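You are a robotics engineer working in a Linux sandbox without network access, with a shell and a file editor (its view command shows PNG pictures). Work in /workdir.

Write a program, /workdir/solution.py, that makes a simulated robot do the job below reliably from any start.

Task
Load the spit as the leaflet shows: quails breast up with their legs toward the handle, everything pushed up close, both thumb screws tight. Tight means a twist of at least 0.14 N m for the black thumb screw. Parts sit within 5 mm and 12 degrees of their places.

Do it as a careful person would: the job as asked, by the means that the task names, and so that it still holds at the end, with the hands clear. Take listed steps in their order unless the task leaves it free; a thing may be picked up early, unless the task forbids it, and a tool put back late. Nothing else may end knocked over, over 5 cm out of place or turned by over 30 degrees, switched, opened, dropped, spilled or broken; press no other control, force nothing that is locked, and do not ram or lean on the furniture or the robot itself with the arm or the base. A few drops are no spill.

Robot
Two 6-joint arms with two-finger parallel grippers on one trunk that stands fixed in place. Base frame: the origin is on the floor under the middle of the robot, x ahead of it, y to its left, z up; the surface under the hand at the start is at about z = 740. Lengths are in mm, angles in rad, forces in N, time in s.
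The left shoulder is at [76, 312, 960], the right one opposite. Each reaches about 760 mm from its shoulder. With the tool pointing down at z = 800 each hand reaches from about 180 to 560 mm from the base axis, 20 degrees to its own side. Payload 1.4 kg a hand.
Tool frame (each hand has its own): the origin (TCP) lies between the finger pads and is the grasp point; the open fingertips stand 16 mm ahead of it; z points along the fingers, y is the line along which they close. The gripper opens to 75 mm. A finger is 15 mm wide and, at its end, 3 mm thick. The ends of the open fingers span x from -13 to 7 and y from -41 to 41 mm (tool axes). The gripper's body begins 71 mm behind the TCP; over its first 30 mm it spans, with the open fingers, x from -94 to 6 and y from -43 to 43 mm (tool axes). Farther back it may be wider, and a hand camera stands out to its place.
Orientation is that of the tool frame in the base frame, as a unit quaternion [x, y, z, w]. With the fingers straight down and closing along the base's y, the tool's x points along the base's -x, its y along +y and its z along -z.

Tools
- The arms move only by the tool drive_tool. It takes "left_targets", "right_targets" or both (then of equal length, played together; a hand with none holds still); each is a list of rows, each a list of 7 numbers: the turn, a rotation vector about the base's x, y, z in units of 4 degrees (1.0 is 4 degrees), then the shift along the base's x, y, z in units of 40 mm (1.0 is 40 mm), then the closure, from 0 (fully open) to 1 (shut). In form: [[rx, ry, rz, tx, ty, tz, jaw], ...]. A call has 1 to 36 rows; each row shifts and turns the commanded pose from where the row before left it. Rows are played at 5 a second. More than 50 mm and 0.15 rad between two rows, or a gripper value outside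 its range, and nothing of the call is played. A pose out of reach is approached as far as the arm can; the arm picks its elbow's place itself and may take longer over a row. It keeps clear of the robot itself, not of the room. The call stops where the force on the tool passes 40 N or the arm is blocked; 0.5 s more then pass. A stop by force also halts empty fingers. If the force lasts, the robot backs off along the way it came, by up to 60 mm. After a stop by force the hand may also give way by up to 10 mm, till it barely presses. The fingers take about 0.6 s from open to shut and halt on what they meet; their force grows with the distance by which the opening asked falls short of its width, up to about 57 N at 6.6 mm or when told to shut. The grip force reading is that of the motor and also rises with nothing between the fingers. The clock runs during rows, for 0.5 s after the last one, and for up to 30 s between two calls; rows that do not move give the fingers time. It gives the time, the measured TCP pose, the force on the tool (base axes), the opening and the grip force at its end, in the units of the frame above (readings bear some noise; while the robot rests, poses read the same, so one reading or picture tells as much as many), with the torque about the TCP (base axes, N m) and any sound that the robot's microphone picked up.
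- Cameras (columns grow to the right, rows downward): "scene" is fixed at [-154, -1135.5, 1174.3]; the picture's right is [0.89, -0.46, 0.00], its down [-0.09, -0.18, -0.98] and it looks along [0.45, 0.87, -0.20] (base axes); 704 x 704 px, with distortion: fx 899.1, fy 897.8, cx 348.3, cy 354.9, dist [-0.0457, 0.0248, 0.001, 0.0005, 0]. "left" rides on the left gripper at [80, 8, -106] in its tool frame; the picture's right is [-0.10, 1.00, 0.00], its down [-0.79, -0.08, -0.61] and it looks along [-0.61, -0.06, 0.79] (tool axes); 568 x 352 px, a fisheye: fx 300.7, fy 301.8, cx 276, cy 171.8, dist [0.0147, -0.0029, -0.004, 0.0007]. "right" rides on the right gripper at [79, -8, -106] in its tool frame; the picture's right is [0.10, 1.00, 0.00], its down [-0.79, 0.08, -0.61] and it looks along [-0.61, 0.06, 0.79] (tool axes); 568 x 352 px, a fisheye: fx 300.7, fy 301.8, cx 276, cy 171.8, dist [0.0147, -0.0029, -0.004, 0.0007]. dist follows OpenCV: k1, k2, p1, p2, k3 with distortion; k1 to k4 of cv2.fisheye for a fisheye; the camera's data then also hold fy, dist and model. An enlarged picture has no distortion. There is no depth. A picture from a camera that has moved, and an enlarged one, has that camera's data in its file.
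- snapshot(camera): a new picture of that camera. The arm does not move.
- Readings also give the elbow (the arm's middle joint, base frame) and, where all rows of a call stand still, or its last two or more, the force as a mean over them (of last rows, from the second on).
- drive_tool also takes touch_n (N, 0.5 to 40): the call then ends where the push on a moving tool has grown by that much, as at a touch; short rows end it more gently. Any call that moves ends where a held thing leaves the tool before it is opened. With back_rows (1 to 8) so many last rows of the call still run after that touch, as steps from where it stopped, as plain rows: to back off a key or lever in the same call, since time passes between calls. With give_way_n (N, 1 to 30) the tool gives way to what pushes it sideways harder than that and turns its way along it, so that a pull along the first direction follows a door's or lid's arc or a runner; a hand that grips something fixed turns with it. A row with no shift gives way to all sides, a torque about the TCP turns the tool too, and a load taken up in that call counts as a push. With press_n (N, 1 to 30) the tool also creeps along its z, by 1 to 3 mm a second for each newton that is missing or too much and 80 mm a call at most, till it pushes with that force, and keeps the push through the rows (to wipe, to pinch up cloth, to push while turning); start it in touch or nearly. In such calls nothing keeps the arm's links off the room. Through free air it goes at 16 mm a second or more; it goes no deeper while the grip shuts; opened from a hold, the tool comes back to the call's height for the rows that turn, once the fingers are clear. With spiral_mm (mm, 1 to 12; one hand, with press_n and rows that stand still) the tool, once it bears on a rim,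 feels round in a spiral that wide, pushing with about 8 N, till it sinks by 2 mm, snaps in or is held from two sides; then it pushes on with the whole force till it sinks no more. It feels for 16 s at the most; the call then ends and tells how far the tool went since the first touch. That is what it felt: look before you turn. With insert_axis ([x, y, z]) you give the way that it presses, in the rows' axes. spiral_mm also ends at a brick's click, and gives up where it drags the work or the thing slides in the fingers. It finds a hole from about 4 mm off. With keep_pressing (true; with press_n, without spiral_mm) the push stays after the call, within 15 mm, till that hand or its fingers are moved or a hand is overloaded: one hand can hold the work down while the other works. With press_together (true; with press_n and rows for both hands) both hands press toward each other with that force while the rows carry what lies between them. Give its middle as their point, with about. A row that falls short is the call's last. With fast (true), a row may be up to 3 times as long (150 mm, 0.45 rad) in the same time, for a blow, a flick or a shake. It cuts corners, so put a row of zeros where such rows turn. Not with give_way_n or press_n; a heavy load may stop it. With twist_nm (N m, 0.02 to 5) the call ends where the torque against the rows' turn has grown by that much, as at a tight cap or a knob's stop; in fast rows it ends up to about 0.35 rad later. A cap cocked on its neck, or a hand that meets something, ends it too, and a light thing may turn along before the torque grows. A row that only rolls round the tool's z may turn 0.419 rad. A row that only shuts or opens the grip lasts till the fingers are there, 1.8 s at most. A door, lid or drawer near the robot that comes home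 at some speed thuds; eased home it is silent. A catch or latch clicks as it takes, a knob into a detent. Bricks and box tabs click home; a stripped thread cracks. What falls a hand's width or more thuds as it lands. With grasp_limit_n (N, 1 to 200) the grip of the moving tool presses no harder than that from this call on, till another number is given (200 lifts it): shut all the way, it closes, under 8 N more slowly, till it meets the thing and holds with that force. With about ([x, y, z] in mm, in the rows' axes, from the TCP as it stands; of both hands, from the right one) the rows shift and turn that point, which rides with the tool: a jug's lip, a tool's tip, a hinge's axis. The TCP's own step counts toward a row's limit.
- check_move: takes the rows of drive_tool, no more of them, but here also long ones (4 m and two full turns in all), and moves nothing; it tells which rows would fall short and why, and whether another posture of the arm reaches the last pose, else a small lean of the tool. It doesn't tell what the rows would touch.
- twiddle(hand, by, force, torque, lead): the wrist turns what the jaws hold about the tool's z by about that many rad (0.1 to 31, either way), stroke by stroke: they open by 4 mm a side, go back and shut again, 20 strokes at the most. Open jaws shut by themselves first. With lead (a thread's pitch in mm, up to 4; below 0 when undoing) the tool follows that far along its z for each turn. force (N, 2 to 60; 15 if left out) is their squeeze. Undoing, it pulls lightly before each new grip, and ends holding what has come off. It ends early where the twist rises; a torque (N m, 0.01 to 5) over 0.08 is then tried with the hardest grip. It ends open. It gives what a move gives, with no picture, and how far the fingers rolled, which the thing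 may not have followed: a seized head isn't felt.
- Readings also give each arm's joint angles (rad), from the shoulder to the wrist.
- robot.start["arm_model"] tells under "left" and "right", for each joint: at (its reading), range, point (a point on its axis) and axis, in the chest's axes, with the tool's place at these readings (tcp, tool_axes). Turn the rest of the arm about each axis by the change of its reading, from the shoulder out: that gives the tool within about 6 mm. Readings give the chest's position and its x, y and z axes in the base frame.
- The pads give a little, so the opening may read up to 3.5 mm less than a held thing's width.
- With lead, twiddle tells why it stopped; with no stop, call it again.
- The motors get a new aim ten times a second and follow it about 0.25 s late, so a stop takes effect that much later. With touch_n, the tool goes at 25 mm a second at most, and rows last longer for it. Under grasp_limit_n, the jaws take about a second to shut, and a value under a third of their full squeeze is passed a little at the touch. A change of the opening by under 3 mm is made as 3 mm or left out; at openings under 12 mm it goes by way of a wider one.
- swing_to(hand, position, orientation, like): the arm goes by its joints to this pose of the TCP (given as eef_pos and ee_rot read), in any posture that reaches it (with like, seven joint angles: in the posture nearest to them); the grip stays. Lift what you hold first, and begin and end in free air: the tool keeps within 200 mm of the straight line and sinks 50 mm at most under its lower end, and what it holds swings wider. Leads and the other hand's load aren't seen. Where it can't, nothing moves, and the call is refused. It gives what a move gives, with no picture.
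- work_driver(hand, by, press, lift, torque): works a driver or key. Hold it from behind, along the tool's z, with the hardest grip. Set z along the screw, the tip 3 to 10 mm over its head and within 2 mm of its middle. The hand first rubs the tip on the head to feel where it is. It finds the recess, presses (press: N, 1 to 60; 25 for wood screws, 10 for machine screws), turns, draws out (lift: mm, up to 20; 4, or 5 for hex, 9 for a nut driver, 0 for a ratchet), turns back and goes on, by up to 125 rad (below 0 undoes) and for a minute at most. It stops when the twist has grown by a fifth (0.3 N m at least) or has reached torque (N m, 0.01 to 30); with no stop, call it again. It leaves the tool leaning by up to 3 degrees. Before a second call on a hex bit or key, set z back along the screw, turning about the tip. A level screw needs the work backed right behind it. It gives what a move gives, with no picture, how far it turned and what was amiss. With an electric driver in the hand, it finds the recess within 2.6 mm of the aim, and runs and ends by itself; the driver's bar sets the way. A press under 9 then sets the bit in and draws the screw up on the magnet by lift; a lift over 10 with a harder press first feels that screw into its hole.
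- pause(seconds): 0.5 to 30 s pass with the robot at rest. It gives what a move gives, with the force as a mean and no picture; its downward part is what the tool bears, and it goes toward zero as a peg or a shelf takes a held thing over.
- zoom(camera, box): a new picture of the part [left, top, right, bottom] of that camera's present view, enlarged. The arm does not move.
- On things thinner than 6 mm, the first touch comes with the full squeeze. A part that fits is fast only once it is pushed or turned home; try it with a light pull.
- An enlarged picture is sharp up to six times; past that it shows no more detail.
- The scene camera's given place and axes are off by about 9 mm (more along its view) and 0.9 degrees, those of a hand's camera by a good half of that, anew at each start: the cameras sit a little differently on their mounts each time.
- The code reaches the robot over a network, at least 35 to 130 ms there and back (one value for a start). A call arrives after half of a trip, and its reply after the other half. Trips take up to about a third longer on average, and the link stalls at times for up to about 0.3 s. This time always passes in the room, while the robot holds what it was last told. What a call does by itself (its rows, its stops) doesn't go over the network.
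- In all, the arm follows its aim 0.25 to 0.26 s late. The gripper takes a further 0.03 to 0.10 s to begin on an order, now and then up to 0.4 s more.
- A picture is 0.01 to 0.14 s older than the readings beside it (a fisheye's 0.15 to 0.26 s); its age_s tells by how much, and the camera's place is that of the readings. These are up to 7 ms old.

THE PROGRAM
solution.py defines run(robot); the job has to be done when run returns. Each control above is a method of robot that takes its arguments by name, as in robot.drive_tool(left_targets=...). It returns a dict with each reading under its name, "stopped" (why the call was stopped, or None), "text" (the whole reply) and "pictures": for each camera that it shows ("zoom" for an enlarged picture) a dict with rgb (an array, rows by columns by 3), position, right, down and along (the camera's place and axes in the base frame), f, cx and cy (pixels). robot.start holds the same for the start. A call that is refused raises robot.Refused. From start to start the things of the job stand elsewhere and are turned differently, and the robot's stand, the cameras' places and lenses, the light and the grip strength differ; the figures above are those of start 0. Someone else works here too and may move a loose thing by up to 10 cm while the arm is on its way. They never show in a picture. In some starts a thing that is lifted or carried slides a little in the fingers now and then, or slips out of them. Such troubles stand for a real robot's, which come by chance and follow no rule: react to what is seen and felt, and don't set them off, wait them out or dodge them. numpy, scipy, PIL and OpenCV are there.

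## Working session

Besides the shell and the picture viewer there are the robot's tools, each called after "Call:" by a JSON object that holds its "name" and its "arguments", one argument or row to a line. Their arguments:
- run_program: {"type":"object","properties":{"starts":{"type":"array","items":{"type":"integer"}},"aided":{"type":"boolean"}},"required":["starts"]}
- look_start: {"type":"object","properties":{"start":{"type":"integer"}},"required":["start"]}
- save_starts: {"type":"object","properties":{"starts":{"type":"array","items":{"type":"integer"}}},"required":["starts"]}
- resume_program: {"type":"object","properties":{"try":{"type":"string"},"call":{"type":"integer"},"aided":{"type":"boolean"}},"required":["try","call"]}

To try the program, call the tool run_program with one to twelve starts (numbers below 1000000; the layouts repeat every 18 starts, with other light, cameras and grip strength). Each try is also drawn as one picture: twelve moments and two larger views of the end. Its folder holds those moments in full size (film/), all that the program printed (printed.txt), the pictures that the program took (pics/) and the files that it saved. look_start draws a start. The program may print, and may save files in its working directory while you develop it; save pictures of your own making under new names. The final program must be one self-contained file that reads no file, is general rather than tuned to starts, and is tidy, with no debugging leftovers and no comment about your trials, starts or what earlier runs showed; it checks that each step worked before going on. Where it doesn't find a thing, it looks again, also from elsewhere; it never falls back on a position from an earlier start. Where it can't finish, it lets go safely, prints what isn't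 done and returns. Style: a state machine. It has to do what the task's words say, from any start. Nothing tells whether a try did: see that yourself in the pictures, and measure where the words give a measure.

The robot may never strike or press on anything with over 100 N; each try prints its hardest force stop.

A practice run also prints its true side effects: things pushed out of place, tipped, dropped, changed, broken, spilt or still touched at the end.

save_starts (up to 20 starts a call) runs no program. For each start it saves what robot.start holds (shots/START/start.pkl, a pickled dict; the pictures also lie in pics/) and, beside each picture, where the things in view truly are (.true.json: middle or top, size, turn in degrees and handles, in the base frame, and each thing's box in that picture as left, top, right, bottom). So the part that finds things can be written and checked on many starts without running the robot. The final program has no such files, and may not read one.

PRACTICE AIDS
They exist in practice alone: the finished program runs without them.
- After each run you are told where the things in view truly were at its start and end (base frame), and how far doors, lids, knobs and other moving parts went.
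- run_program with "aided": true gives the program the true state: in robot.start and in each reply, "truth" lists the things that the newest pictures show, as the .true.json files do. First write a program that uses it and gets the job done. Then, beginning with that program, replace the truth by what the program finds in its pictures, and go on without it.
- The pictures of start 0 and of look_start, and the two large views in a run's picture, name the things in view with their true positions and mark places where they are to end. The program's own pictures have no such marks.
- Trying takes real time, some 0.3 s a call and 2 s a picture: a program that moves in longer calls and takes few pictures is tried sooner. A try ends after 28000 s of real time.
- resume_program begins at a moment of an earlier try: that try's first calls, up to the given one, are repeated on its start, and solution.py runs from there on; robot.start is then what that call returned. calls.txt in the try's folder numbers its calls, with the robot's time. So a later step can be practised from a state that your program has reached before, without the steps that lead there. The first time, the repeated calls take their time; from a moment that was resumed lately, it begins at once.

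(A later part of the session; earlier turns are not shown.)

```bash
cd /workdir && ./S 050 23 1311 1500 190;  ./S 050 23 1650 1930 190
```

```text
1311 STATE fetch screw
1317   observe screw 0.79 [327.5 101.9 752.5] y127.9 r[-0.0 0.7 -0.1] d[-0.2 -0.2 -0.6] TRUE [322, 116, 752] y60 t90
1322   last_look screw 0.85 [331.4 104.4 752.2] y127.8 r[-0.0 0.4 -0.1] d[-0.4 -4.7 -0.3] TRUE [322, 116, 752] y60 t90
1328   took right screw 24.2 [-5.0 0.0 9.8] x[51.1 0.0 26.0] z[26.0 0.0 -51.1]
1331   check_hold screw 0.85 [330.9 105.0 774.1] y128.3 r[-0.2 0.2 0.6] d[0.5 0.2 -1.1] TRUE [322, 116, 776] y39 t90
1332 STATE set_screw screw
1332   azimuth (np.float64(1.2093260758446034), np.float64(0.7853981633974483))
1341   find_boss end fork 0.64 [539.7 200.9 819.7] y-90.8 r[-0.8 -0.1 0.5] d[1.3 2.6 -1.6] TRUE [540, 187, 824] y-90 t0
1341   boss [539.7 200.8 840.7] tip [539.3 201.4 859.7] tool [531.5 193.1 898.4]
1342   check_hold screw 0.70 [539.4 201.4 893.7] y128.5 r[0.1 -0.1 -0.4] d[0.0 0.2 -0.2] TRUE [537, 202, 881] y-137 t0
1348   settle miss 1.0 r[0.1 -0.0 0.1] d[-0.9 -0.3 0.6] insert
1354   slide right -2.7/8.5 r[0.5 -0.3 -0.0] d[1.4 1.5 0.4] 24.2
1356   check_hold screw 0.71 [541.1 202.4 880.9] y74.7 r[0.1 -0.1 -0.1] d[0.0 -0.0 -0.1] TRUE [539, 203, 868] y-136 t0
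1356   find_boss end fork 0.45 [539.0 199.2 820.7] y-91.2 r[-0.1 -0.0 0.1] d[3.0 2.0 -0.5] TRUE [540, 187, 824] y-90 t0
1356   boss [538.8 199.1 841.7] tip [541.2 202.7 846.9] tool [533.2 194.0 885.5]
1363   settle miss 2.2 r[0.6 -0.3 0.1] d[0.7 1.1 5.4] insert
1371   slide right 2.0/8.5 r[0.2 -0.2 0.1] d[0.6 1.6 1.3] 24.2
1373   check_hold screw 0.70 [539.2 201.1 880.8] y91.0 r[0.1 -0.0 -0.1] d[0.0 -0.0 0.0] TRUE [538, 201, 868] y-136 t0
1373   find_boss end fork 0.45 [538.0 199.2 820.9] y-91.1 r[-0.2 -0.0 0.2] d[3.0 1.0 -0.4] TRUE [540, 187, 824] y-90 t0
1373   boss [537.8 199.1 841.9] tip [539.2 201.3 846.8] tool [531.3 192.7 885.5]
1380   settle miss 1.8 r[0.3 -0.3 -0.2] d[0.7 1.2 3.0] insert
1385   slide right 10.8/8.5 r[-0.2 0.0 0.0] d[0.4 -0.4 0.0] 24.2
1387   check_hold screw 0.76 [541.3 201.9 873.0] y-111.6 r[0.1 -0.0 0.2] d[-0.0 -0.0 -0.0] TRUE [540, 202, 861] y-136 t0
1387   find_boss end fork 0.60 [538.6 199.7 819.1] y-91.2 r[-0.6 -0.0 0.0] d[2.5 1.6 -2.2] TRUE [540, 187, 824] y-90 t0
1387   boss [538.6 199.6 840.1] tip [541.2 201.7 839.0] tool [533.4 193.5 877.8]
1399   slide right 7.7/8.5 r[-0.0 0.0 -0.1] d[-0.2 -0.8 0.4] 24.2
1401   check_hold screw 0.78 [538.2 201.3 875.2] y-163.0 r[0.1 0.0 -0.1] d[0.0 0.0 -0.0] TRUE [537, 202, 863] y-137 t0
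1401   find_boss end fork 0.62 [538.2 200.4 819.1] y-91.2 r[-0.9 -0.0 0.1] d[1.8 1.1 -2.2] TRUE [540, 187, 824] y-90 t0
1401   boss [538.3 200.3 840.1] tip [538.0 201.3 841.2] tool [530.3 192.9 880.0]
1408   settle miss 1.2 r[-0.4 0.1 -0.3] d[0.2 0.8 -0.2] insert
1410   slide right 8.2/8.5 r[-0.1 -0.2 -0.0] d[0.0 -0.9 0.0] 24.2
1412   check_hold screw 0.75 [541.1 198.8 872.3] y-64.6 r[0.1 -0.0 0.2] d[-0.0 -0.0 -0.0] TRUE [540, 199, 861] y-137 t1
1412   find_boss end fork 0.51 [537.2 199.0 818.8] y-91.2 r[-0.6 -0.0 0.1] d[3.3 0.2 -2.5] TRUE [540, 187, 824] y-90 t0
1412   boss [537.1 198.9 839.8] tip [541.2 198.6 838.3] tool [533.2 190.4 877.0]
1412   let_go screw [38.1 4.0 50.9] x[0.6 0.2 -57.3] z[39.7 -41.3 0.3]
1414 !! drive_tool {'heard': 'thud'}
1416 STATE turn_screw screw
1427   measure_screw screw 0.22 [537.4 209.4 873.1] y-22.0 r[0.0 0.9 1.4] d[-0.4 -10.8 -4.7] TRUE [525, 154, 753] y-95 t90
1427   measure_screw screw 0.23 [537.3 210.2 869.4] y62.4 r[-0.0 1.4 -0.8] d[3.3 -11.5 -5.2] TRUE [525, 154, 753] y-95 t90
1427 TROUBLE Missing the screw does not stand in its boss 'turn_screw', 'measure_screw']
1428 STATE recover screw
1437   measure_screw screw 0.19 [538.5 209.3 867.6] y-6.6 r[-0.0 1.7 1.6] d[5.1 -10.0 -5.4] TRUE [525, 154, 753] y-95 t90
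1437   measure_screw screw 0.18 [539.6 197.5 867.2] y10.1 r[-0.0 1.6 0.7] d[5.6 -0.8 2.0] TRUE [525, 154, 753] y-95 t90
1437 TROUBLE Missing the screw does not stand in its boss 'recover', 'measure_screw']
1452   identify 5 [512.0 152.0] 1 0.55 screw [508.2 153.0 752.3] x[56.9 -5.3 3.8] z[-3.8 0.7 57.2] TRUE [525, 154, 753] y-95 t90
1453 STATE clear screw
1453 STATE fetch screw
1459   observe screw 0.82 [394.8 128.3 753.2] y111.2 r[-0.0 -0.0 -0.1] d[0.1 0.6 0.6] TRUE [393, 143, 753] y-159 t90
1464   last_look screw 0.87 [399.1 129.3 752.7] y111.0 r[-0.1 0.6 -0.2] d[-0.7 -4.4 -0.5] TRUE [393, 143, 753] y-159 t90
1470   took right screw 23.4 [-5.0 0.0 9.8] x[51.1 0.0 26.0] z[26.0 0.0 -51.1]
1473   check_hold screw 0.63 [394.0 126.2 771.0] y111.0 r[-0.0 0.2 0.2] d[0.2 0.3 -0.4] TRUE [389, 140, 770] y-159 t90
1474 STATE set_screw screw
1474   azimuth (np.float64(1.060464441747802), np.float64(0.7853981633974483))
1483   find_boss end fork 0.60 [539.8 200.2 820.2] y-91.0 r[-0.9 -0.1 0.3] d[2.0 2.8 -1.1] TRUE [540, 187, 824] y-90 t0
1483   boss [539.9 200.1 841.2] tip [537.5 200.9 857.8] tool [529.2 194.9 896.6]
1484   check_hold screw 0.67 [537.7 201.2 891.8] y-123.6 r[-0.0 -0.3 0.2] d[0.1 -0.1 -0.2] TRUE [535, 205, 879] y-89 t1
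1491   slide right 10.0/8.5 r[0.5 -0.4 0.0] d[1.1 0.5 0.0] 23.4
1493   check_hold screw 0.72 [541.3 200.8 868.3] y68.3 r[-0.0 -0.1 -0.2] d[-0.0 0.0 -0.3] TRUE [539, 205, 857] y-89 t0
1493   find_boss end fork 0.45 [537.7 198.4 818.5] y-91.3 r[-0.5 -0.0 0.0] d[3.8 0.6 -2.7] TRUE [539, 187, 825] y-90 t0
1493   boss [537.6 198.3 839.5] tip [541.4 201.1 834.3] tool [532.5 194.2 872.9]
1493   let_go screw [36.2 4.2 46.9] x[-0.3 0.2 -57.3] z[40.2 -40.8 -0.4]
1497 STATE turn_screw screw
1652   on rod handle [429.5 -0.2 0.1] x[57.3 -0.4 -0.5] z[0.4 -1.7 57.3] roll 2 TRUE [539, -190, 819] y-90 t1
1653 STATE fetch screw
1660   observe screw 0.75 [508.8 153.1 754.9] y-4.8 r[-0.3 2.6 0.5] d[0.7 0.1 2.6] TRUE [525, 154, 753] y-95 t90
1660   transfer right c2.6 [-11.7 -4.4 13.1] x[46.1 -24.0 24.1] z[31.7 15.7 -45.1] to [435.0 -25.0 752.3] x[49.6 -28.7 0.0] z[14.3 24.8 49.6] 0.2s
1666   last_look screw 0.81 [510.5 150.6 754.1] y-5.2 r[0.0 0.3 -0.4] d[1.9 -2.4 -0.9] TRUE [525, 154, 753] y-95 t90
1670 TROUBLE Trouble the fingers did not get hold of the screw ['fetch', 'transfer', 'lift', 'take', 'failure']
1670 STATE recover screw
1683   observe screw 0.33 [519.6 149.1 755.2] y-19.3 r[-0.5 -1.2 -14.5] d[11.2 -3.1 0.0] TRUE [531, 156, 753] y-28 t90
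1684 STATE clear screw
1684 STATE fetch screw
1691   observe screw 0.69 [522.0 141.6 752.2] y62.4 r[-0.1 -0.1 0.1] d[-1.7 0.5 -2.0] TRUE [531, 156, 753] y-28 t90
1695   last_look screw 0.82 [523.6 143.4 752.4] y61.4 r[-0.1 0.9 -0.9] d[2.3 -0.6 0.1] TRUE [531, 156, 753] y-28 t90
1702   slide left 7.8/14.5 r[-0.2 -0.8 -0.1] d[3.3 -0.9 0.0] 0.0
1706   dragged screw left [513.7 140.8 777.3] x[0.0 57.3 -0.0] z[43.0 -0.0 -37.8] [-90.0 -0.8 0.0] [423.4 145.8 752.2]
1714   observe screw 0.09 [430.1 152.8 754.0] y69.4 r[0.2 -0.9 7.0] d[9.3 -2.7 1.6] TRUE [530, 157, 753] y-28 t90
1714   not black [430.1 152.8 754.0] TRUE [530, 157, 753] y-28 t90
1714   not black [435.6 144.1 758.8] TRUE [530, 157, 753] y-28 t90
1714   not black [436.2 144.5 756.9] TRUE [530, 157, 753] y-28 t90
1714   not black [435.0 143.5 760.2] TRUE [530, 157, 753] y-28 t90
1714   not black [434.8 143.0 760.6] TRUE [530, 157, 753] y-28 t90
1714 TROUBLE Missing the screw is not where it was 'fetch', 'transfer', 'observe']
1720   observe screw 0.67 [522.0 142.2 754.0] y62.5 r[0.0 -0.0 0.2] d[0.6 0.3 1.8] TRUE [530, 157, 753] y-28 t90
1720   transfer right c5.2 [-6.2 9.4 14.3] x[-13.2 -51.9 20.4] z[25.7 -24.3 -45.1] to [435.0 -25.0 752.3] x[28.7 -49.6 0.0] z[-43.0 -24.8 28.7] 0.2s
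1726   last_look screw 0.64 [525.8 140.9 753.9] y62.8 r[-0.0 -0.3 0.3] d[0.6 -4.0 -0.1] TRUE [530, 157, 753] y-28 t90
1734 TROUBLE Trouble the fingers did not get hold of the screw ['fetch', 'transfer', 'lift', 'take', 'failure']
1734 STATE recover screw
1747   observe screw 0.13 [523.8 148.3 757.7] y68.5 r[0.1 0.4 5.9] d[6.3 1.3 3.7] TRUE [540, 204, 852] y-92 t0
1747   not black [523.8 148.3 757.7] TRUE [540, 204, 852] y-92 t0
1747   not black [536.7 144.2 768.0] TRUE [540, 204, 852] y-92 t0
1747   not black [537.2 143.8 767.0] TRUE [540, 204, 852] y-92 t0
1747   not black [535.5 144.1 780.6] TRUE [540, 204, 852] y-92 t0
1747   not black [539.2 139.2 785.2] TRUE [540, 204, 852] y-92 t0
1747 TROUBLE Missing the screw is not where it was 'recover', 'observe']
1771   not black [528.9 242.7 746.4] TRUE [540, 204, 852] y-92 t0
1771   not black [528.7 244.2 744.7] TRUE [540, 204, 852] y-92 t0
1771   not black [505.0 246.0 747.7] TRUE [540, 204, 852] y-92 t0
1771   not black [504.9 246.0 747.8] TRUE [540, 204, 852] y-92 t0
1771   identify 3 [510.0 254.0] 1 0.00 screw [528.9 242.7 746.4] x[14.9 55.3 -0.7] z[0.2 0.7 57.3] TRUE [540, 204, 852] y-92 t0
1772 STATE search screw
1783   measure_screw screw 0.21 [539.2 -118.1 865.7] y132.9 r[-0.0 -1.0 -1.1] d[3.2 -11.1 0.9] TRUE [744, 76, 753] y-20 t90
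1783   measure_screw screw 0.20 [538.9 -117.7 863.8] y127.6 r[0.0 -0.6 -0.8] d[5.2 -11.5 1.2] TRUE [744, 76, 753] y-20 t90
1783 TROUBLE Missing the screw does not stand in its boss 'search', 'measure_screw']
1875   identify 7 [740.0 90.0] 1 0.44 screw [727.0 69.6 763.9] x[38.9 38.4 -17.1] z[12.7 11.5 54.7] TRUE [744, 76, 753] y-20 t90
1875   not black [578.8 -32.7 766.5] TRUE [744, 76, 753] y-20 t90
1875   not black [578.9 -33.9 767.3] TRUE [744, 76, 753] y-20 t90
1875   not black [587.2 -43.8 757.3] TRUE [744, 76, 753] y-20 t90
1875   not black [588.6 -44.6 757.0] TRUE [744, 76, 753] y-20 t90
1875   identify 3 [584.0 -50.0] 1 0.00 screw [578.8 -32.7 766.5] x[57.3 0.1 0.2] z[-0.2 -0.0 57.3] TRUE [744, 76, 753] y-20 t90
1886   identify 3 [727.0 69.6] 1 0.00 screw [740.2 54.2 750.8] x[-20.3 -53.6 -0.2] z[0.0 -0.2 57.3] TRUE [744, 76, 753] y-20 t90
1895   not black [350.8 266.5 750.1] TRUE [540, 204, 852] y-92 t0
1895   not black [351.0 264.8 746.3] TRUE [540, 204, 852] y-92 t0
1895   not black [350.1 266.6 756.2] TRUE [540, 204, 852] y-92 t0
1895   not black [349.6 266.7 754.8] TRUE [540, 204, 852] y-92 t0
1895   identify 3 [336.8 284.6] 1 0.00 screw [350.8 266.5 750.1] x[0.2 57.3 -0.4] z[-0.0 0.4 57.3] TRUE [540, 204, 852] y-92 t0
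1905   not black [319.5 355.9 747.5] TRUE [540, 204, 852] y-92 t0
1905   not black [319.6 355.8 747.5] TRUE [540, 204, 852] y-92 t0
1905   not black [322.9 355.0 750.6] TRUE [540, 204, 852] y-92 t0
1905   not black [322.9 355.7 750.1] TRUE [540, 204, 852] y-92 t0
1905   identify 3 [336.6 340.6] 1 0.00 screw [319.5 355.9 747.5] x[57.3 -0.3 0.2] z[-0.2 0.0 57.3] TRUE [540, 204, 852] y-92 t0
1914   not black [574.9 328.1 743.9] TRUE [540, 204, 852] y-92 t0
1914   not black [574.9 328.1 743.9] TRUE [540, 204, 852] y-92 t0
1914   not black [573.5 327.9 749.8] TRUE [540, 204, 852] y-92 t0
1914   not black [573.6 327.9 749.6] TRUE [540, 204, 852] y-92 t0
1914   identify 3 [582.0 328.0] 1 0.00 screw [574.9 328.1 743.9] x[-14.2 -55.5 1.1] z[0.3 1.0 57.3] TRUE [540, 204, 852] y-92 t0
1924   not black [379.3 -67.8 762.5] TRUE [540, 204, 852] y-92 t0
1924   not black [379.4 -67.9 762.2] TRUE [540, 204, 852] y-92 t0
1924   not black [387.1 -71.9 753.8] TRUE [540, 204, 852] y-92 t0
1924   not black [387.7 -71.9 755.4] TRUE [540, 204, 852] y-92 t0
1924   identify 3 [388.0 -58.0] 1 0.00 screw [379.3 -67.8 762.5] x[-57.3 0.2 0.1] z[0.1 0.0 57.3] TRUE [540, 204, 852] y-92 t0
1924 TROUBLE Missing not found: screw 'search']
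1925 STATE recover screw
1925 STATE search screw
```

```bash
cd /workdir && ./S 050 31 1500 1600 190 "not black"; cat t56.py; sed -n '/^def knob_grip/,/^$/p;/screw/p' src/g_parts.py
```

```text
1504 !! drive_tool {'stopped': 'stopped in row 12 (left hand): the torque grew by the amount asked'}
1504   stroke r[-1.1 -1.1 -54.9] d[-3.9 4.2 -1.8] [1.0 4.0 3.0] 23.7 stopped in row 12 (left hand): the torque grew by the amount asked
1512 !! drive_tool {'stopped': 'stopped in row 4 (left hand): the torque grew by the amount asked'}
1512   stroke r[-0.1 -1.3 -6.7] d[-0.4 1.4 -1.9] [1.0 7.0 19.0] 24.1 stopped in row 4 (left hand): the torque grew by the amount asked
1525   measure_screw screw 0.85 [589.2 301.0 864.6] y176.3 r[-0.0 0.4 -0.1] d[-0.2 0.6 -0.3] TRUE [590, 304, 852] y-146 t0
1525   measure_screw end fork 0.64 [590.1 301.9 817.6] y-92.7 r[0.8 0.2 -2.6] d[-1.0 0.9 0.0] TRUE [589, 286, 824] y-93 t0
1525   sunk 8.0 [589.2 301.0 864.6] x[-0.7 0.0 -57.3] z[-47.5 32.1 0.6] [590.1 301.9 817.6] x[-2.7 -57.2 0.4] z[-0.9 0.5 57.3] TRUE [590, 304, 852] y-146 t0
1526 STATE close_up screw
1534   on rod handle [430.9 0.3 0.4] x[57.3 0.4 -1.6] z[0.4 -57.3 1.0] roll 88 TRUE [590, -90, 819] y-90 t90
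1535 STATE fetch screw
1542   observe screw 0.57 [331.1 511.9 753.1] y-147.8 r[0.0 1.6 0.6] d[-1.2 -1.4 1.8] TRUE [322, 503, 753] y-58 t90
1542   transfer left c0.6 [-5.1 -0.1 8.3] x[53.9 -0.4 19.5] z[19.5 0.9 -53.9] to [400.0 150.0 752.3] x[49.6 28.6 0.0] z[0.0 0.0 57.3] 0.5s
1546   last_look screw 0.83 [334.1 510.0 752.8] y-148.1 r[-0.0 0.0 -0.3] d[-1.5 3.2 -0.3] TRUE [322, 503, 753] y-58 t90
1551   took left screw 23.9 [-5.1 -0.1 8.3] x[53.9 -0.4 19.5] z[19.5 0.9 -53.9]
1553 !! drive_tool {'stopped': 'stopped in row 6 (left hand): the held thing left the tool', 'heard': 'thud, thud, thud'}
1554 TROUBLE Missing the screw has slipped out of the left hand ['fetch', 'transfer', 'put_down', 'go', 'travel', 'followed', 'follow']
1554 STATE recover screw
1568   observe screw 0.07 [341.8 487.8 754.5] y-177.4 r[-0.0 -0.1 -14.4] d[5.0 -5.1 2.2] TRUE [590, 304, 852] y-146 t0
1568 TROUBLE Missing the screw is not where it was 'recover', 'observe']
1583   identify 3 [406.0 344.0] 1 0.00 screw [399.8 361.4 752.7] x[-13.9 55.6 -0.1] z[-0.0 0.1 57.3] TRUE [590, 304, 852] y-146 t0
1592   identify 3 [387.3 442.6] 1 0.00 screw [401.6 460.6 748.6] x[-0.2 -57.3 -1.1] z[-0.0 -1.1 57.3] TRUE [590, 304, 852] y-146 t0
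import glob,re,numpy as np
np.set_printoptions(precision=1,suppress=True)
for d in sorted(glob.glob('runs/04[89]_*')):
    L=open(d+'/log.txt').read().split('\n'); out=[]
    for i,l in enumerate(L):
        if ' azimuth ' in l: rim=None
        if '  boss ' in l:
            b,t,tool=(np.array(x.split(),float) for x in re.findall(r'\[([^\]]*)\]',l))
            if rim is None: rim=b[2]; out.append('|'); continue
            z=[re.findall(r'TRUE \[.*, (\d+)\]',m)[0] for m in L[i-4:i] if 'check_hold' in m][-1]
            away=(t-tool)*[1,1,0]; away/=np.linalg.norm(away)
            out.append('%s:d%.1f/a%.1f/c%.1f'%(z[1:],rim-t[2],(b-t)@away,(b-t)@np.cross([0,0,1],away)))
    print(d[5:],*out[:14])
def knob_grip(tilt):
    """In the screw's frame: the fingers hold the knob and lean by tilt from the screw's axis."""
    """In the screw's frame: the fingers hold the knob and lean by tilt from the screw's axis."""
    return grip(-EY, np.cos(tilt) * EX - np.sin(tilt) * EZ, 5, 24.5, 0.5 * tilt)

    """Pose of an upright screw whose knob grips point toward the azimuth."""
    """Whether the views show black, against the table, where a screw at T would have its knob."""
    roll = {"screw": 0.01, "bearing": 0.2, "handle": 0.2}.get(name, 0.2 if toppled else 0.03)
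    T, found = locate(name, guesses, shifts, views, (roll, 0.1 if toppled or name == "screw" else 0.03, 0.1, 5, 5, 5))
    return T, found * (name != "screw" or is_black(T, views))
    shifts = grid([18, 18, 12]) + 4 * EZ if name == "screw" else grid([18 if name == "bearing" else 30] * 2 + [10])
```

```bash
cd /workdir && cat src/g_parts.py
```

```text
# ---------------------------------------------------------------------------
# The parts and the ways to hold them
# ---------------------------------------------------------------------------
Grip = collections.namedtuple("Grip", "T width cost spare give", defaults=(18.0, 0.0))
Grip.__doc__ = """T: the tool's pose in the part's frame; spare: how much wider than the part the fingers open;
give: how much narrower the part gets as the fingers turn it square to them."""
Hold = collections.namedtuple("Hold", "middle axis round width cost")
Hold.__doc__ = """A place to grip: the fingers close along the axis, or across it where the place is round."""
Kind = collections.namedtuple("Kind", "shape rests half squeeze sure alike holds mounts")
Kind.__doc__ = """rests: its poses on a table, the usual one first; half: half its length on the rod; sure: the share
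of its edges that tells it is there; alike: turns that leave it the same; mounts: grips for putting it on the spit."""
UNTURNED, HALF_TURN = np.eye(4), pose(turn(np.pi * EZ))
QUARTER_ROLLS = [pose(turn(k * np.pi / 2 * EX)) for k in range(4)]
SCREW_REACH, BOSS_TOP, APPROACH = 34.0, 21.0, 30.0


def grip(closing, approach, depth, width, cost=0.0, through=(0, 0, 0)):
    """The fingertips end depth mm past the point through."""
    R = axes_from(closing, approach)
    return Grip(pose(R, through + (depth - 16) * R[:, 2]), width, cost)


def corner_grips(width, tines=True):
    """The fingers close along the rod, above it and on the robot's side of it, clear of the rod and the tines."""
    found = []
    for tilt in (0.3, 0.42, 0.54, 0.66, 0.76, 0.9, 1.05):
        approach = np.array([0, np.sin(tilt), -np.cos(tilt)])
        depth = max(5.2 * (np.sin(tilt) + np.cos(tilt)) + 0.5, tines * (10.5 * np.sin(tilt) + 2.3))
        found.append(grip(-EX, approach, -depth, width, abs(tilt - 0.5), 2 * np.cross(-EX, approach)))
    return found


def side_grips(width, depth, rolls, through, spare=18.0):
    """The fingers close across the rod; way -1 has the camera on the stand's side."""
    return [grip(turn(roll * EX) @ EY * -way, turn(roll * EX) @ turn(lean * EY) @ -EZ, depth, width,
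                 min(roll, 0.8) + abs(lean) + 0.1 * way, through)._replace(spare=spare)
            for way in (1, -1) for roll in rolls for lean in (0.0, 0.3, -0.3, 0.6)]


def fingertips(name):
    """Shut fingers that push on the back of a part with their tips."""
    options = []
    for option in corner_grips(0, name != "bearing"):
        T = backed(shifted(option.T, (kind_of(name).half + 3.2) * EX), -9 if name == "handle" else 0)
        options.append(option._replace(T=turned(T, -0.22 * T[:3, 0], apply(T, (0, 0, 16))), spare=0))
    return options


def knob_grip(tilt):
    """In the screw's frame: the fingers hold the knob and lean by tilt from the screw's axis."""
    return grip(-EY, np.cos(tilt) * EX - np.sin(tilt) * EZ, 5, 24.5, 0.5 * tilt)


def standing(knob, azimuth):
    """Pose of an upright screw whose knob grips point toward the azimuth."""
    back = -np.array([np.cos(azimuth), np.sin(azimuth), 0.0])
    return pose(np.c_[-EZ, np.cross(back, -EZ), back], knob)


def fork_holds(length, tine_places):
    """Across a fork's block, along it at its middle or at a corner, and on a tine."""
    return ([Hold((0, 0, 0), EY, False, 28, 0), Hold((0, 0, 0), EX, False, length, 0.2)] +
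            [Hold((0, y, z), EX, False, length, 0.6) for y in (-9, 9) for z in (-7.5, 7.5)] +
            [Hold((x, y, 0), EX, True, 3, 2.5) for x in tine_places for y in (-10.5, 10.5)])


def resting(height, vector=(0, 0, 0)):
    return pose(turn(vector), height * EZ)


@functools.cache
def kind_of(name):
    middle, flips, square_turn = (0, 0, 0), (UNTURNED, HALF_TURN), np.pi / 2
    if name == "bearing":
        return Kind(BEARING, [resting(15), resting(15, np.pi / 4 * EX), resting(12, square_turn * EY)], 12, 30, 0.45,
                    [a @ b for a in QUARTER_ROLLS for b in flips],
                    [Hold(middle, EX, False, 24, 0), Hold(middle, EX, True, 30, 0.3)], corner_grips(24, False))
    if name == "end fork":
        return Kind(END_FORK, [resting(11), resting(14, square_turn * EX), resting(14, -square_turn * EX),
                               resting(11, -square_turn * EY), resting(21, np.pi * EX),
                               pose(turn(0.42 * EY) @ turn(np.pi * EX), 22 * EZ)],
                    11, 40, 0.45, [UNTURNED],
                    fork_holds(22, (26, 36)) + [Hold((0, 0, 17), EZ, True, 14, 1.0), Hold((21, 0, 0), EY, False, 24, 1.2)],
                    corner_grips(22))
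    if name == "double fork":
        return Kind(DOUBLE_FORK, [resting(11), resting(14, square_turn * EX)], 7, 40, 0.45,
                    [a @ b for a in QUARTER_ROLLS[::2] for b in flips],
                    fork_holds(14, (-32, -22, 22, 32)) + [Hold((x, 0, 0), EY, False, 24, 1.2) for x in (-19, 19)] +
                    [Hold(middle, EZ, False, 22, 0.1)],
                    corner_grips(14))
    if name == "handle":
        return Kind(HANDLE, [resting(13.3), resting(13.3, np.pi / 4 * EX)], 50, 50, 0.35, QUARTER_ROLLS,
                    [Hold((x, 0, 0), EX, True, 27, abs(x) / 35) for x in (0, -20, 20, -38, 38)],
                    side_grips(27, 7, (0.0, np.pi / 4, square_turn), (8, 0, 0)))
    if name == "quail":
        sides = [resting(height, pitch * EY) @ rolled(way * roll) for way in (1, -1)
                 for height, roll, pitch in ((28, 1.08, 0), (29, 1.85, -0.17), (31, 2.55, 0))]
        return Kind(QUAIL, [resting(21.5), *sides, resting(31, np.pi * EX)], 47, 16, 0.38, [UNTURNED],
                    [Hold((-6, 0, 1), EY, False, 54, 0), Hold((-6, 0, 5), EX, True, 54, 1.0)],
                    side_grips(56, 13, (0.0, 0.2, 0.35), (-4, 0, 4)) + side_grips(56, 7, (0.42,), (-4, 0, 5), 14) +
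                    side_grips(56, 13, (0.55, 0.7, 0.85), (4, 0, 4)))
    return Kind(SCREW, [resting(12.3), resting(13.8, 0.35 * EY), resting(34, square_turn * EY),
                        resting(7, -square_turn * EY)], 0, 40, 0.45, [pose(turn(k * np.pi / 6 * EX)) for k in range(12)],
                [Hold(middle, EX, True, 24.5, 0), Hold(middle, EX, False, 14, 0.8), Hold((18, 0, 0), EX, True, 11, 0.8)],
                [knob_grip(tilt) for tilt in (0.3, 0.55, 0.8, 0.95, 1.1)])


def present_rest(name, T):
    """The rest, turned as the part is, into which it comes when it is let go at T."""
    kind = kind_of(name)
    return max((rest @ alike for rest in kind.rests for alike in kind.alike), key=lambda rest: rest[2, :3] @ T[2, :3])


def next_rests(thing):
    """How a part is to be laid: in its usual way or, if it lies upside down, first on its side."""
    rests = kind_of(thing.name).rests
    if thing.name in ("quail", "end fork") and thing.T[2, 2] < -0.5:
        return [rest for rest in rests if abs(rest[2, 1]) > 0.85]
    return [present_rest(thing.name, thing.T)] if thing.name == "handle" else rests[:2 if thing.name == "bearing" else 1]


def is_toppled(thing):
    return all(thing.T[2, :3] @ (rest @ alike)[2, :3] < 0.9
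               for rest in next_rests(thing) for alike in kind_of(thing.name).alike)


def view_size(thing):
    return 45 + (thing.shape.high - thing.shape.low).max()


def locate(name, guesses, shifts, views, spread):
    """The pose of a part near one of the guesses, and the share of its edges that were found."""
    best_of, spans = (5, (5, 5, 4, 4, 3, 3, 2.5, 2.5, 2, 2, 1.5, 1.2)) if name == "quail" else (3, (3, 2.5, 1.8, 1.2, 0.8))
    return search(kind_of(name).shape, guesses, shifts, views, spread, best_of, spans=spans,
                  view_slack=0.9 if len(views) > 1 else 0.05)


def tint_of(colours):
    """Brightness, red against green and green against blue."""
    return np.log(colours + 25.0) @ np.array([[1 / 3, 1, 0], [1 / 3, -1, 1], [1 / 3, 0, -1]])


def is_black(T, views):
    """Whether the views show black, against the table, where a screw at T would have its knob."""
    tints = []
    for view in views:
        whole = tint_of(view.rgb[::8, ::8].reshape(-1, 3))
        hue = np.abs(whole[:, 1:]).max(1)
        plain = whole[hue <= max(0.2, np.percentile(hue, 20))]
        knob = tint_of(sample(view.rgb, view.project(apply(T, grid([4, 6, 6])))))
        tints.append(np.median(knob, 0) - np.median(plain[plain[:, 0] >= np.median(plain[:, 0])], 0))
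    return (np.abs(np.median(tints, 0) - (-1.3, 0, 0)) < (0.75, 0.1, 0.12)).all()


def locate_lying(name, guesses, shifts, views, toppled):
    """Locates a part on the table, which may stray only a little from level."""
    roll = {"screw": 0.01, "bearing": 0.2, "handle": 0.2}.get(name, 0.2 if toppled else 0.03)
    T, found = locate(name, guesses, shifts, views, (roll, 0.1 if toppled or name == "screw" else 0.03, 0.1, 5, 5, 5))
    return T, found * (name != "screw" or is_black(T, views))


def fit_at_spot(name, spot, views, toppled):
    """Share of edges found and pose of the best fit of a part near a spot; if toppled, it may lie any way up."""
    kind, fits = kind_of(name), []
    shifts = grid([18, 18, 12]) + 4 * EZ if name == "screw" else grid([18 if name == "bearing" else 30] * 2 + [10])
    for rests, upset in ((kind.rests[:1], False), (kind.rests[1:] * toppled, True)):
        if rests and not any(found > kind.sure + 0.2 for _, found in fits):
            guesses = [pose(turn(yaw * EZ), spot) @ rest for rest in rests for yaw in np.arange(24) * np.pi / 12]
            fits.append(locate_lying(name, guesses, shifts, views, upset))
            fits.append(locate_lying(name, swung(fits[-1][0], EZ, np.arange(-3, 4) * 0.05), grid([8, 8, 4]), views, upset))
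    return max(fits, key=lambda result: result[1])[::-1]


def wrong_way_round(T, views):
    """Whether a handle at T would have its steel end where the views show wood."""
    redder = 0.0
    for view in views:
        facing = 13 * unit(apply(inverse(T), view.eye) * [0, 1, 1])
        pixels = view.project(apply(T, facing + np.outer([-45, -42, -39, 37, 40, 43], EX)))
        redness = np.log(sample(view.rgb, pixels) + 25.0) @ [1, 0, -1]
        redder += (np.median(redness[:3]) - np.median(redness[3:])) * view.shows(pixels).all()
    return redder > 0.1


def socket_fits(T, views):
    """For each view into a handle's square socket: how well it fits as at T, and rolled by an eighth of a turn."""
    mouth = apply(T, -50 * EX)
    return [[search(SOCKET, [T @ rolled(roll)], grid([0, 2, 2], 0.5) @ T[:3, :3].T, [view], (0.04, 0.01, 0.01, 1, 1, 1),
                    spans=(1.2, 0.8, 0.6), view_slack=0.05)[1] for roll in (0, np.pi / 4)]
            for view in views if unit(mouth - view.eye) @ T[:3, 0] > 0.28 and view.shows(view.project(mouth[None]))[0]]


def settled(name, T):
    """The pose in which a part comes to rest on the table when it is let go at T."""
    rest = present_rest(name, T)
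    R = T[:3, :3] @ rest[:3, :3].T
    return pose(turn(np.arctan2(R[1, 0] - R[0, 1], R[0, 0] + R[1, 1]) * EZ), np.r_[T[:2, 3], TABLE]) @ rest


def can_roll(thing):
    return thing.name in ("bearing", "handle") and abs(thing.T[2, 0]) < 0.5


def dragged(thing, shift):
    """The pose of a part after its top is drawn along by a shift. A part that rolls goes half as far."""
    across = unit(np.cross(EZ, thing.T[:3, 0])) if can_roll(thing) else np.zeros(3)
    rolling = across * (across @ shift) / 2
    T = shifted(turned(thing.T, np.cross(EZ, rolling) / 14, thing.place), shift - rolling)
    return settled(thing.name, T) if can_roll(thing) else T


def swung(T, axis, angles, about=None):
    return [turned(T, angle * axis, T[:3, 3] if about is None else about) for angle in angles]


def rolled(angle):
    return pose(turn(angle * EX))


def backed(T, distance):
    return shifted(T, -distance * T[:3, 2])
```

```bash
cd /workdir && cat t53.py; timeout 100 python3 t53.py 050_start31 1546 1556; sed -n '1550,1556p' runs/050_start31/calls.txt | cut -c1-900; cat src/f_world.py
```

```text
from dev import *
run,a,b=sys.argv[1],int(sys.argv[2]),int(sys.argv[3])
J=jobs(run); j=J[max(c for c in J if c<=a)][0]
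print('rod',show(j.rod.T))
for l in open(f'runs/{run}/lag.txt'):
    w=l.split(); c=int(w[0])
    if a<=c<=b:
        x=np.array(w[5:-2],float).reshape(-1,6); arm=j.arms[0 if w[1]=='1' else 1]
        T=arm.tool_at(x[5]); G=arm.tool_at(x[4])
        print(c,w[4],w[-2:],'tip',apply(T,(0,0,16)),'z',T[:3,2]*57.3,'y',T[:3,1]*57.3,'goal',apply(G,(0,0,16)),'low %.0f'%min(p.low[2] for p in hand_at(T,0)),'rodgap %.1f'%min(p.gap(j.rod,50.) for p in hand_at(T,0)))
rod [588.6 337.8 816. ] x[ -0.4 -57.3   0.5] z[ 0.   0.5 57.3]
1547 2 ['glide', 'take'] tip [336.4 513.2 759.5] z [-15.2 -10.9 -54.2] y [-30.3  48.6  -1.2] goal [337.2 512.  757.3] low 758 rodgap 50.0
1548 1 ['settle', 'g'] tip [334.8 510.9 753.8] z [-15.8 -11.4 -53.9] y [-30.3  48.6  -1.4] goal [336.9 511.8 756.4] low 752 rodgap 50.0
1549 2 ['glide', 'take'] tip [335.8 511.5 747.6] z [-15.3 -11.  -54.1] y [-30.3  48.6  -1.3] goal [334.  509.7 746.1] low 746 rodgap 50.0
1550 1 ['settle', 'g'] tip [334.1 510.3 745.2] z [-15.4 -11.  -54.1] y [-30.3  48.6  -1.3] goal [333.6 510.  746.1] low 744 rodgap 50.0
1552 5 ['glide', 'glide_toward'] tip [333.2 509.6 764.1] z [-15.4 -11.2 -54.1] y [-30.1  48.7  -1.5] goal [334.3 510.1 769.2] low 762 rodgap 50.0
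1550 2671.9 s drive_tool
1551 2673.2 s drive_tool
1552 2675.0 s drive_tool
1553 2677.6 s drive_tool
1554 2679.2 s pause
1555 2680.0 s swing_to
1556 2681.0 s drive_tool

# ---------------------------------------------------------------------------
# The room as far as it is known, and moves that keep clear of it
# ---------------------------------------------------------------------------
class Thing:
    def __init__(self, name, shape, T):
        self.name, self.shape = name, shape
        self.put(T)

    def put(self, T):
        self.T = T
        corners = apply(T, self.shape.corners)
        self.low, self.high = corners.min(0), corners.max(0)

    @property
    def place(self):
        return self.T[:3, 3]

    def hides(self, points, eye, grow=-0.3):
        into = inverse(self.T)
        return self.shape.hides(apply(into, points), apply(into, eye), grow)

    def gap(self, other, enough):
        if (self.low > other.high + enough).any() or (other.low > self.high + enough).any():
            return enough
        T = inverse(self.T) @ other.T
        return min(self.shape.clearance(apply(T, other.shape.hull), enough),
                   other.shape.clearance(apply(inverse(T), self.shape.hull), enough))


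def hand_at(T, opening):
    return [Thing("finger", FINGERS[side], T @ pose(None, EY * side * opening / 2)) for side in (1, -1)] + [
        Thing("palm", PALM, T)]


PARKED = np.array([-0.95, -0.1, 1.85, 1.3, 1.57, -0.5])
READY = np.array([-0.1, -0.05, 1.75, 1.2, 1.57, 0.0])
ROOMY, TABLE = 14.0, 740.0


class World:
    def __init__(self):
        self.things = [Thing("robot", ROBOT_BASE, np.eye(4))]
        self.bad_poses = []

    def failure(self, tool, text):
        """Notes a pose of the tool that has led to a trouble, and returns that trouble."""
        self.bad_poses.append(tool)
        return Trouble(text)

    def failures_near(self, tool):
        return sum(norm(tool[:3, 3] - T[:3, 3]) < 14 and (tool * T)[:3, :3].sum() > 2.9 for T in self.bad_poses)

    def named(self, *names):
        return [thing for thing in self.things if thing.name in names]

    def gap(self, pieces, skip=(), enough=ROOMY):
        """The least distance from the pieces to the things that are not skipped."""
        least = enough
        for thing in self.things:
            if thing not in skip:
                for piece in pieces:
                    least = min(least, piece.gap(thing, max(least, 0.0)))
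        return least

    def arm_gap(self, arm, q, enough=ROOMY, opening=None):
        """The room round a hand and its load; height above the table counts for less, as things may be moved on it."""
        T = arm.tool_at(q)
        pieces = hand_at(T, arm.width if opening is None else opening)
        if arm.held:
            pieces.append(Thing(arm.held.name, arm.held.shape, T @ inverse(arm.grasp)))
        return self.gap(pieces, (arm.held,), min(enough, 0.35 * (min(piece.low[2] for piece in pieces) - TABLE)))

    def escape(self, arm, q):
        """Postures, a small step apart, that lead from q out to where there is room."""
        start, first = arm.tool_at(q), self.arm_gap(arm, q)
        out = unit(unit((shoulder(arm.side) - start[:3, 3]) * [1, 1, 0]) + EZ - 2 * start[:3, 2])
        sizes = np.repeat([0.08, 9.0], 3)
        moves = np.r_[np.diag(sizes), -np.diag(sizes), [np.r_[0, 0, 0, 9 * way] for way in (out, -start[:3, 2])]]
        queue, seen, best = [(0.0, 0, np.zeros(6), [q], first)], set(), (first, [q])
        for _ in range(120):
            if not queue or best[0] >= ROOMY:
                break
            _, _, offset, way, gap = heapq.heappop(queue)
            best = max(best, (gap, way), key=lambda entry: entry[0])
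            for move in offset + moves if gap < ROOMY else ():
                cell = tuple(np.rint(1.5 * move / sizes))
                q = None if cell in seen else arm.reach(pose(turn(move[:3]) @ start[:3, :3], start[:3, 3] + move[3:]), 0.03)
                seen.add(cell)
                room = -np.inf if q is None else self.arm_gap(arm, q)
                if room > min(first, 3.0) - 1.5:
                    heapq.heappush(queue, (0.1 * len(way) - room - 0.07 * move[3:] @ out, len(seen), move, way + [q], room))
        return best[1]

    def stopovers(self, arm, ends, count):
        """Postures by way of which an arm may go between two ends, each after its penalty."""
        chance = np.random.default_rng(0)
        yield 0, READY
        for q in ends:
            T = arm.tool_at(q)
            inward = unit((shoulder(arm.side) - T[:3, 3]) * [1, 1, 0])
            for shift in (-50 * T[:3, 2], 50 * EZ + 15 * inward, 120 * EZ + 50 * inward, 30 * EZ + 90 * inward, 70 * inward):
                yield 0, arm.reach(shifted(T, shift))
            for _ in range(count):
                shift = chance.normal(40 * (EZ + inward), 50)
                yield 250, arm.reach(pose(turn(chance.normal(0, 0.25, 3)) @ T[:3, :3], T[:3, 3] + shift))
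                yield 250, arm.reach(arm.tool_at(chance.normal(q - [0, 0.15, 0, 0, 0, 0], [0.06, 0.06, 0.06, 0.12, 0.12, 0.12])))

    def connect(self, arm, ends, count):
        """A chain of postures between two ends, with room to spare from each to the next; None if none is found."""
        stops = [(0, q) for q in ends] + [stop for stop in self.stopovers(arm, ends, count) if stop[1] is not None]
        penalties, stops = (np.array(column) for column in zip(*stops))
        lengths = norm((stops[:, None] - stops) * [500, 500, 400, 250, 200, 110])

        @functools.cache
        def room(a, b):
            least = ROOMY
            for share in sorted(np.linspace(0, 1, int(lengths[a, b] / 20) + 2), key=lambda share: share * 5.1 % 1):
                least = self.arm_gap(arm, stops[a] + (stops[b] - stops[a]) * share, least) if least > 0.5 * most - 1 else least
            return least

        most = min(self.arm_gap(arm, q) for q in ends)
        for needed in (most - 2, 0.5 * most - 1):
            costs = lengths + 60 + penalties
            for _ in range(600):
                towards, way = dijkstra(costs.T, indices=1, return_predecessors=True)[1], [0]
                if towards[0] < 0:
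                    break
                while way[-1] != 1:
                    way.append(towards[way[-1]])
                blocked = next((leg for leg in zip(way, way[1:]) if room(*sorted(leg)) <= needed), None)
                if not blocked:
                    return list(stops[way])
                costs[blocked] = costs[blocked[::-1]] = np.inf
                costs[:, [stop for stop in blocked if room(stop, stop) <= needed]] = np.inf
        return None

    def route(self, arm, goal):
        """Joint postures, one for each row, that lead to the goal."""
        out, back = self.escape(arm, arm.q), self.escape(arm, goal)
        stops = self.connect(arm, (out[-1], back[-1]), 10) or self.connect(arm, (out[-1], back[-1]), 45)
        if not stops:
            raise Trouble("no clear way for the %s arm" % arm.name)
        return out[1:] + [q for a, b in zip(stops, stops[1:]) for q in arm.joint_path(b, start=a)] + back[-2::-1]

    def travel(self, arm, goal):
        for _ in range(3):
            arm.keep_in_step()
            arm.follow(self.route(arm, goal))
            if arm.in_step and np.abs(arm.q - goal).max() < 0.04:
                return
            arm.in_step = False
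        raise Trouble("the %s arm does not get to where it is sent" % arm.name)

    def hidden(self, point, eye, target):
        near = point + 22 * unit(eye - point)
        return any(thing.hides(near[None], eye, 3)[0] for thing in self.things if thing not in target)

    def screen(self, views, point, radius, target=()):
        """Tells the views which things may hide part of what lies round a point."""
        for view in views:
            line = np.linspace(point, view.eye, 12)
            view.screens = [thing for thing in self.things if thing not in target and
                            ((line > thing.low - radius) & (line < thing.high + radius)).all(1).any()]
        return views

    def viewpoint(self, arm, point, target=(), unlike=(), distance=190.0, wish=None):
        """A posture in which the hand's camera sees a point: about along wish, or else not along the lines in unlike."""
        options = []
        for roll, tilt, toward in itertools.product(np.arange(-2.4, 2.5, 0.4), (0.0, 0.3, 0.6, 0.9), np.arange(8) * np.pi / 4):
            R = turn(tilt * np.array([np.cos(toward), np.sin(toward), 0])) @ turn(roll * EZ) @ np.diag([-1.0, 1, -1])
            line = R @ arm.mount[:3, :3] @ unit([0, -0.27, 1])
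            if wish is None:
                cost = 6 * max([line @ other - 0.7 for other in unlike] + [0]) + 4 * max(line[2] + 0.75, 0)
            else:
                cost = 3 * norm(line - wish)
            for far in (1.0, 1.35, 1.8) if cost < 2.5 and (tilt or not toward) else ():
                eye = point - line * distance * far
                q = arm.reach(pose(R, eye - R @ arm.mount[:3, 3]), 0.1)
                if q is not None:
                    options.append((cost + 0.25 * norm(q - arm.q) + 1.2 * far, q, eye))
        for _, q, eye in sorted(options, key=lambda option: option[0]):
            if self.arm_gap(arm, q, 20) >= 20 and not self.hidden(point, eye, target):
                return q
        raise Trouble("the %s hand finds no place to look from" % arm.name)
```

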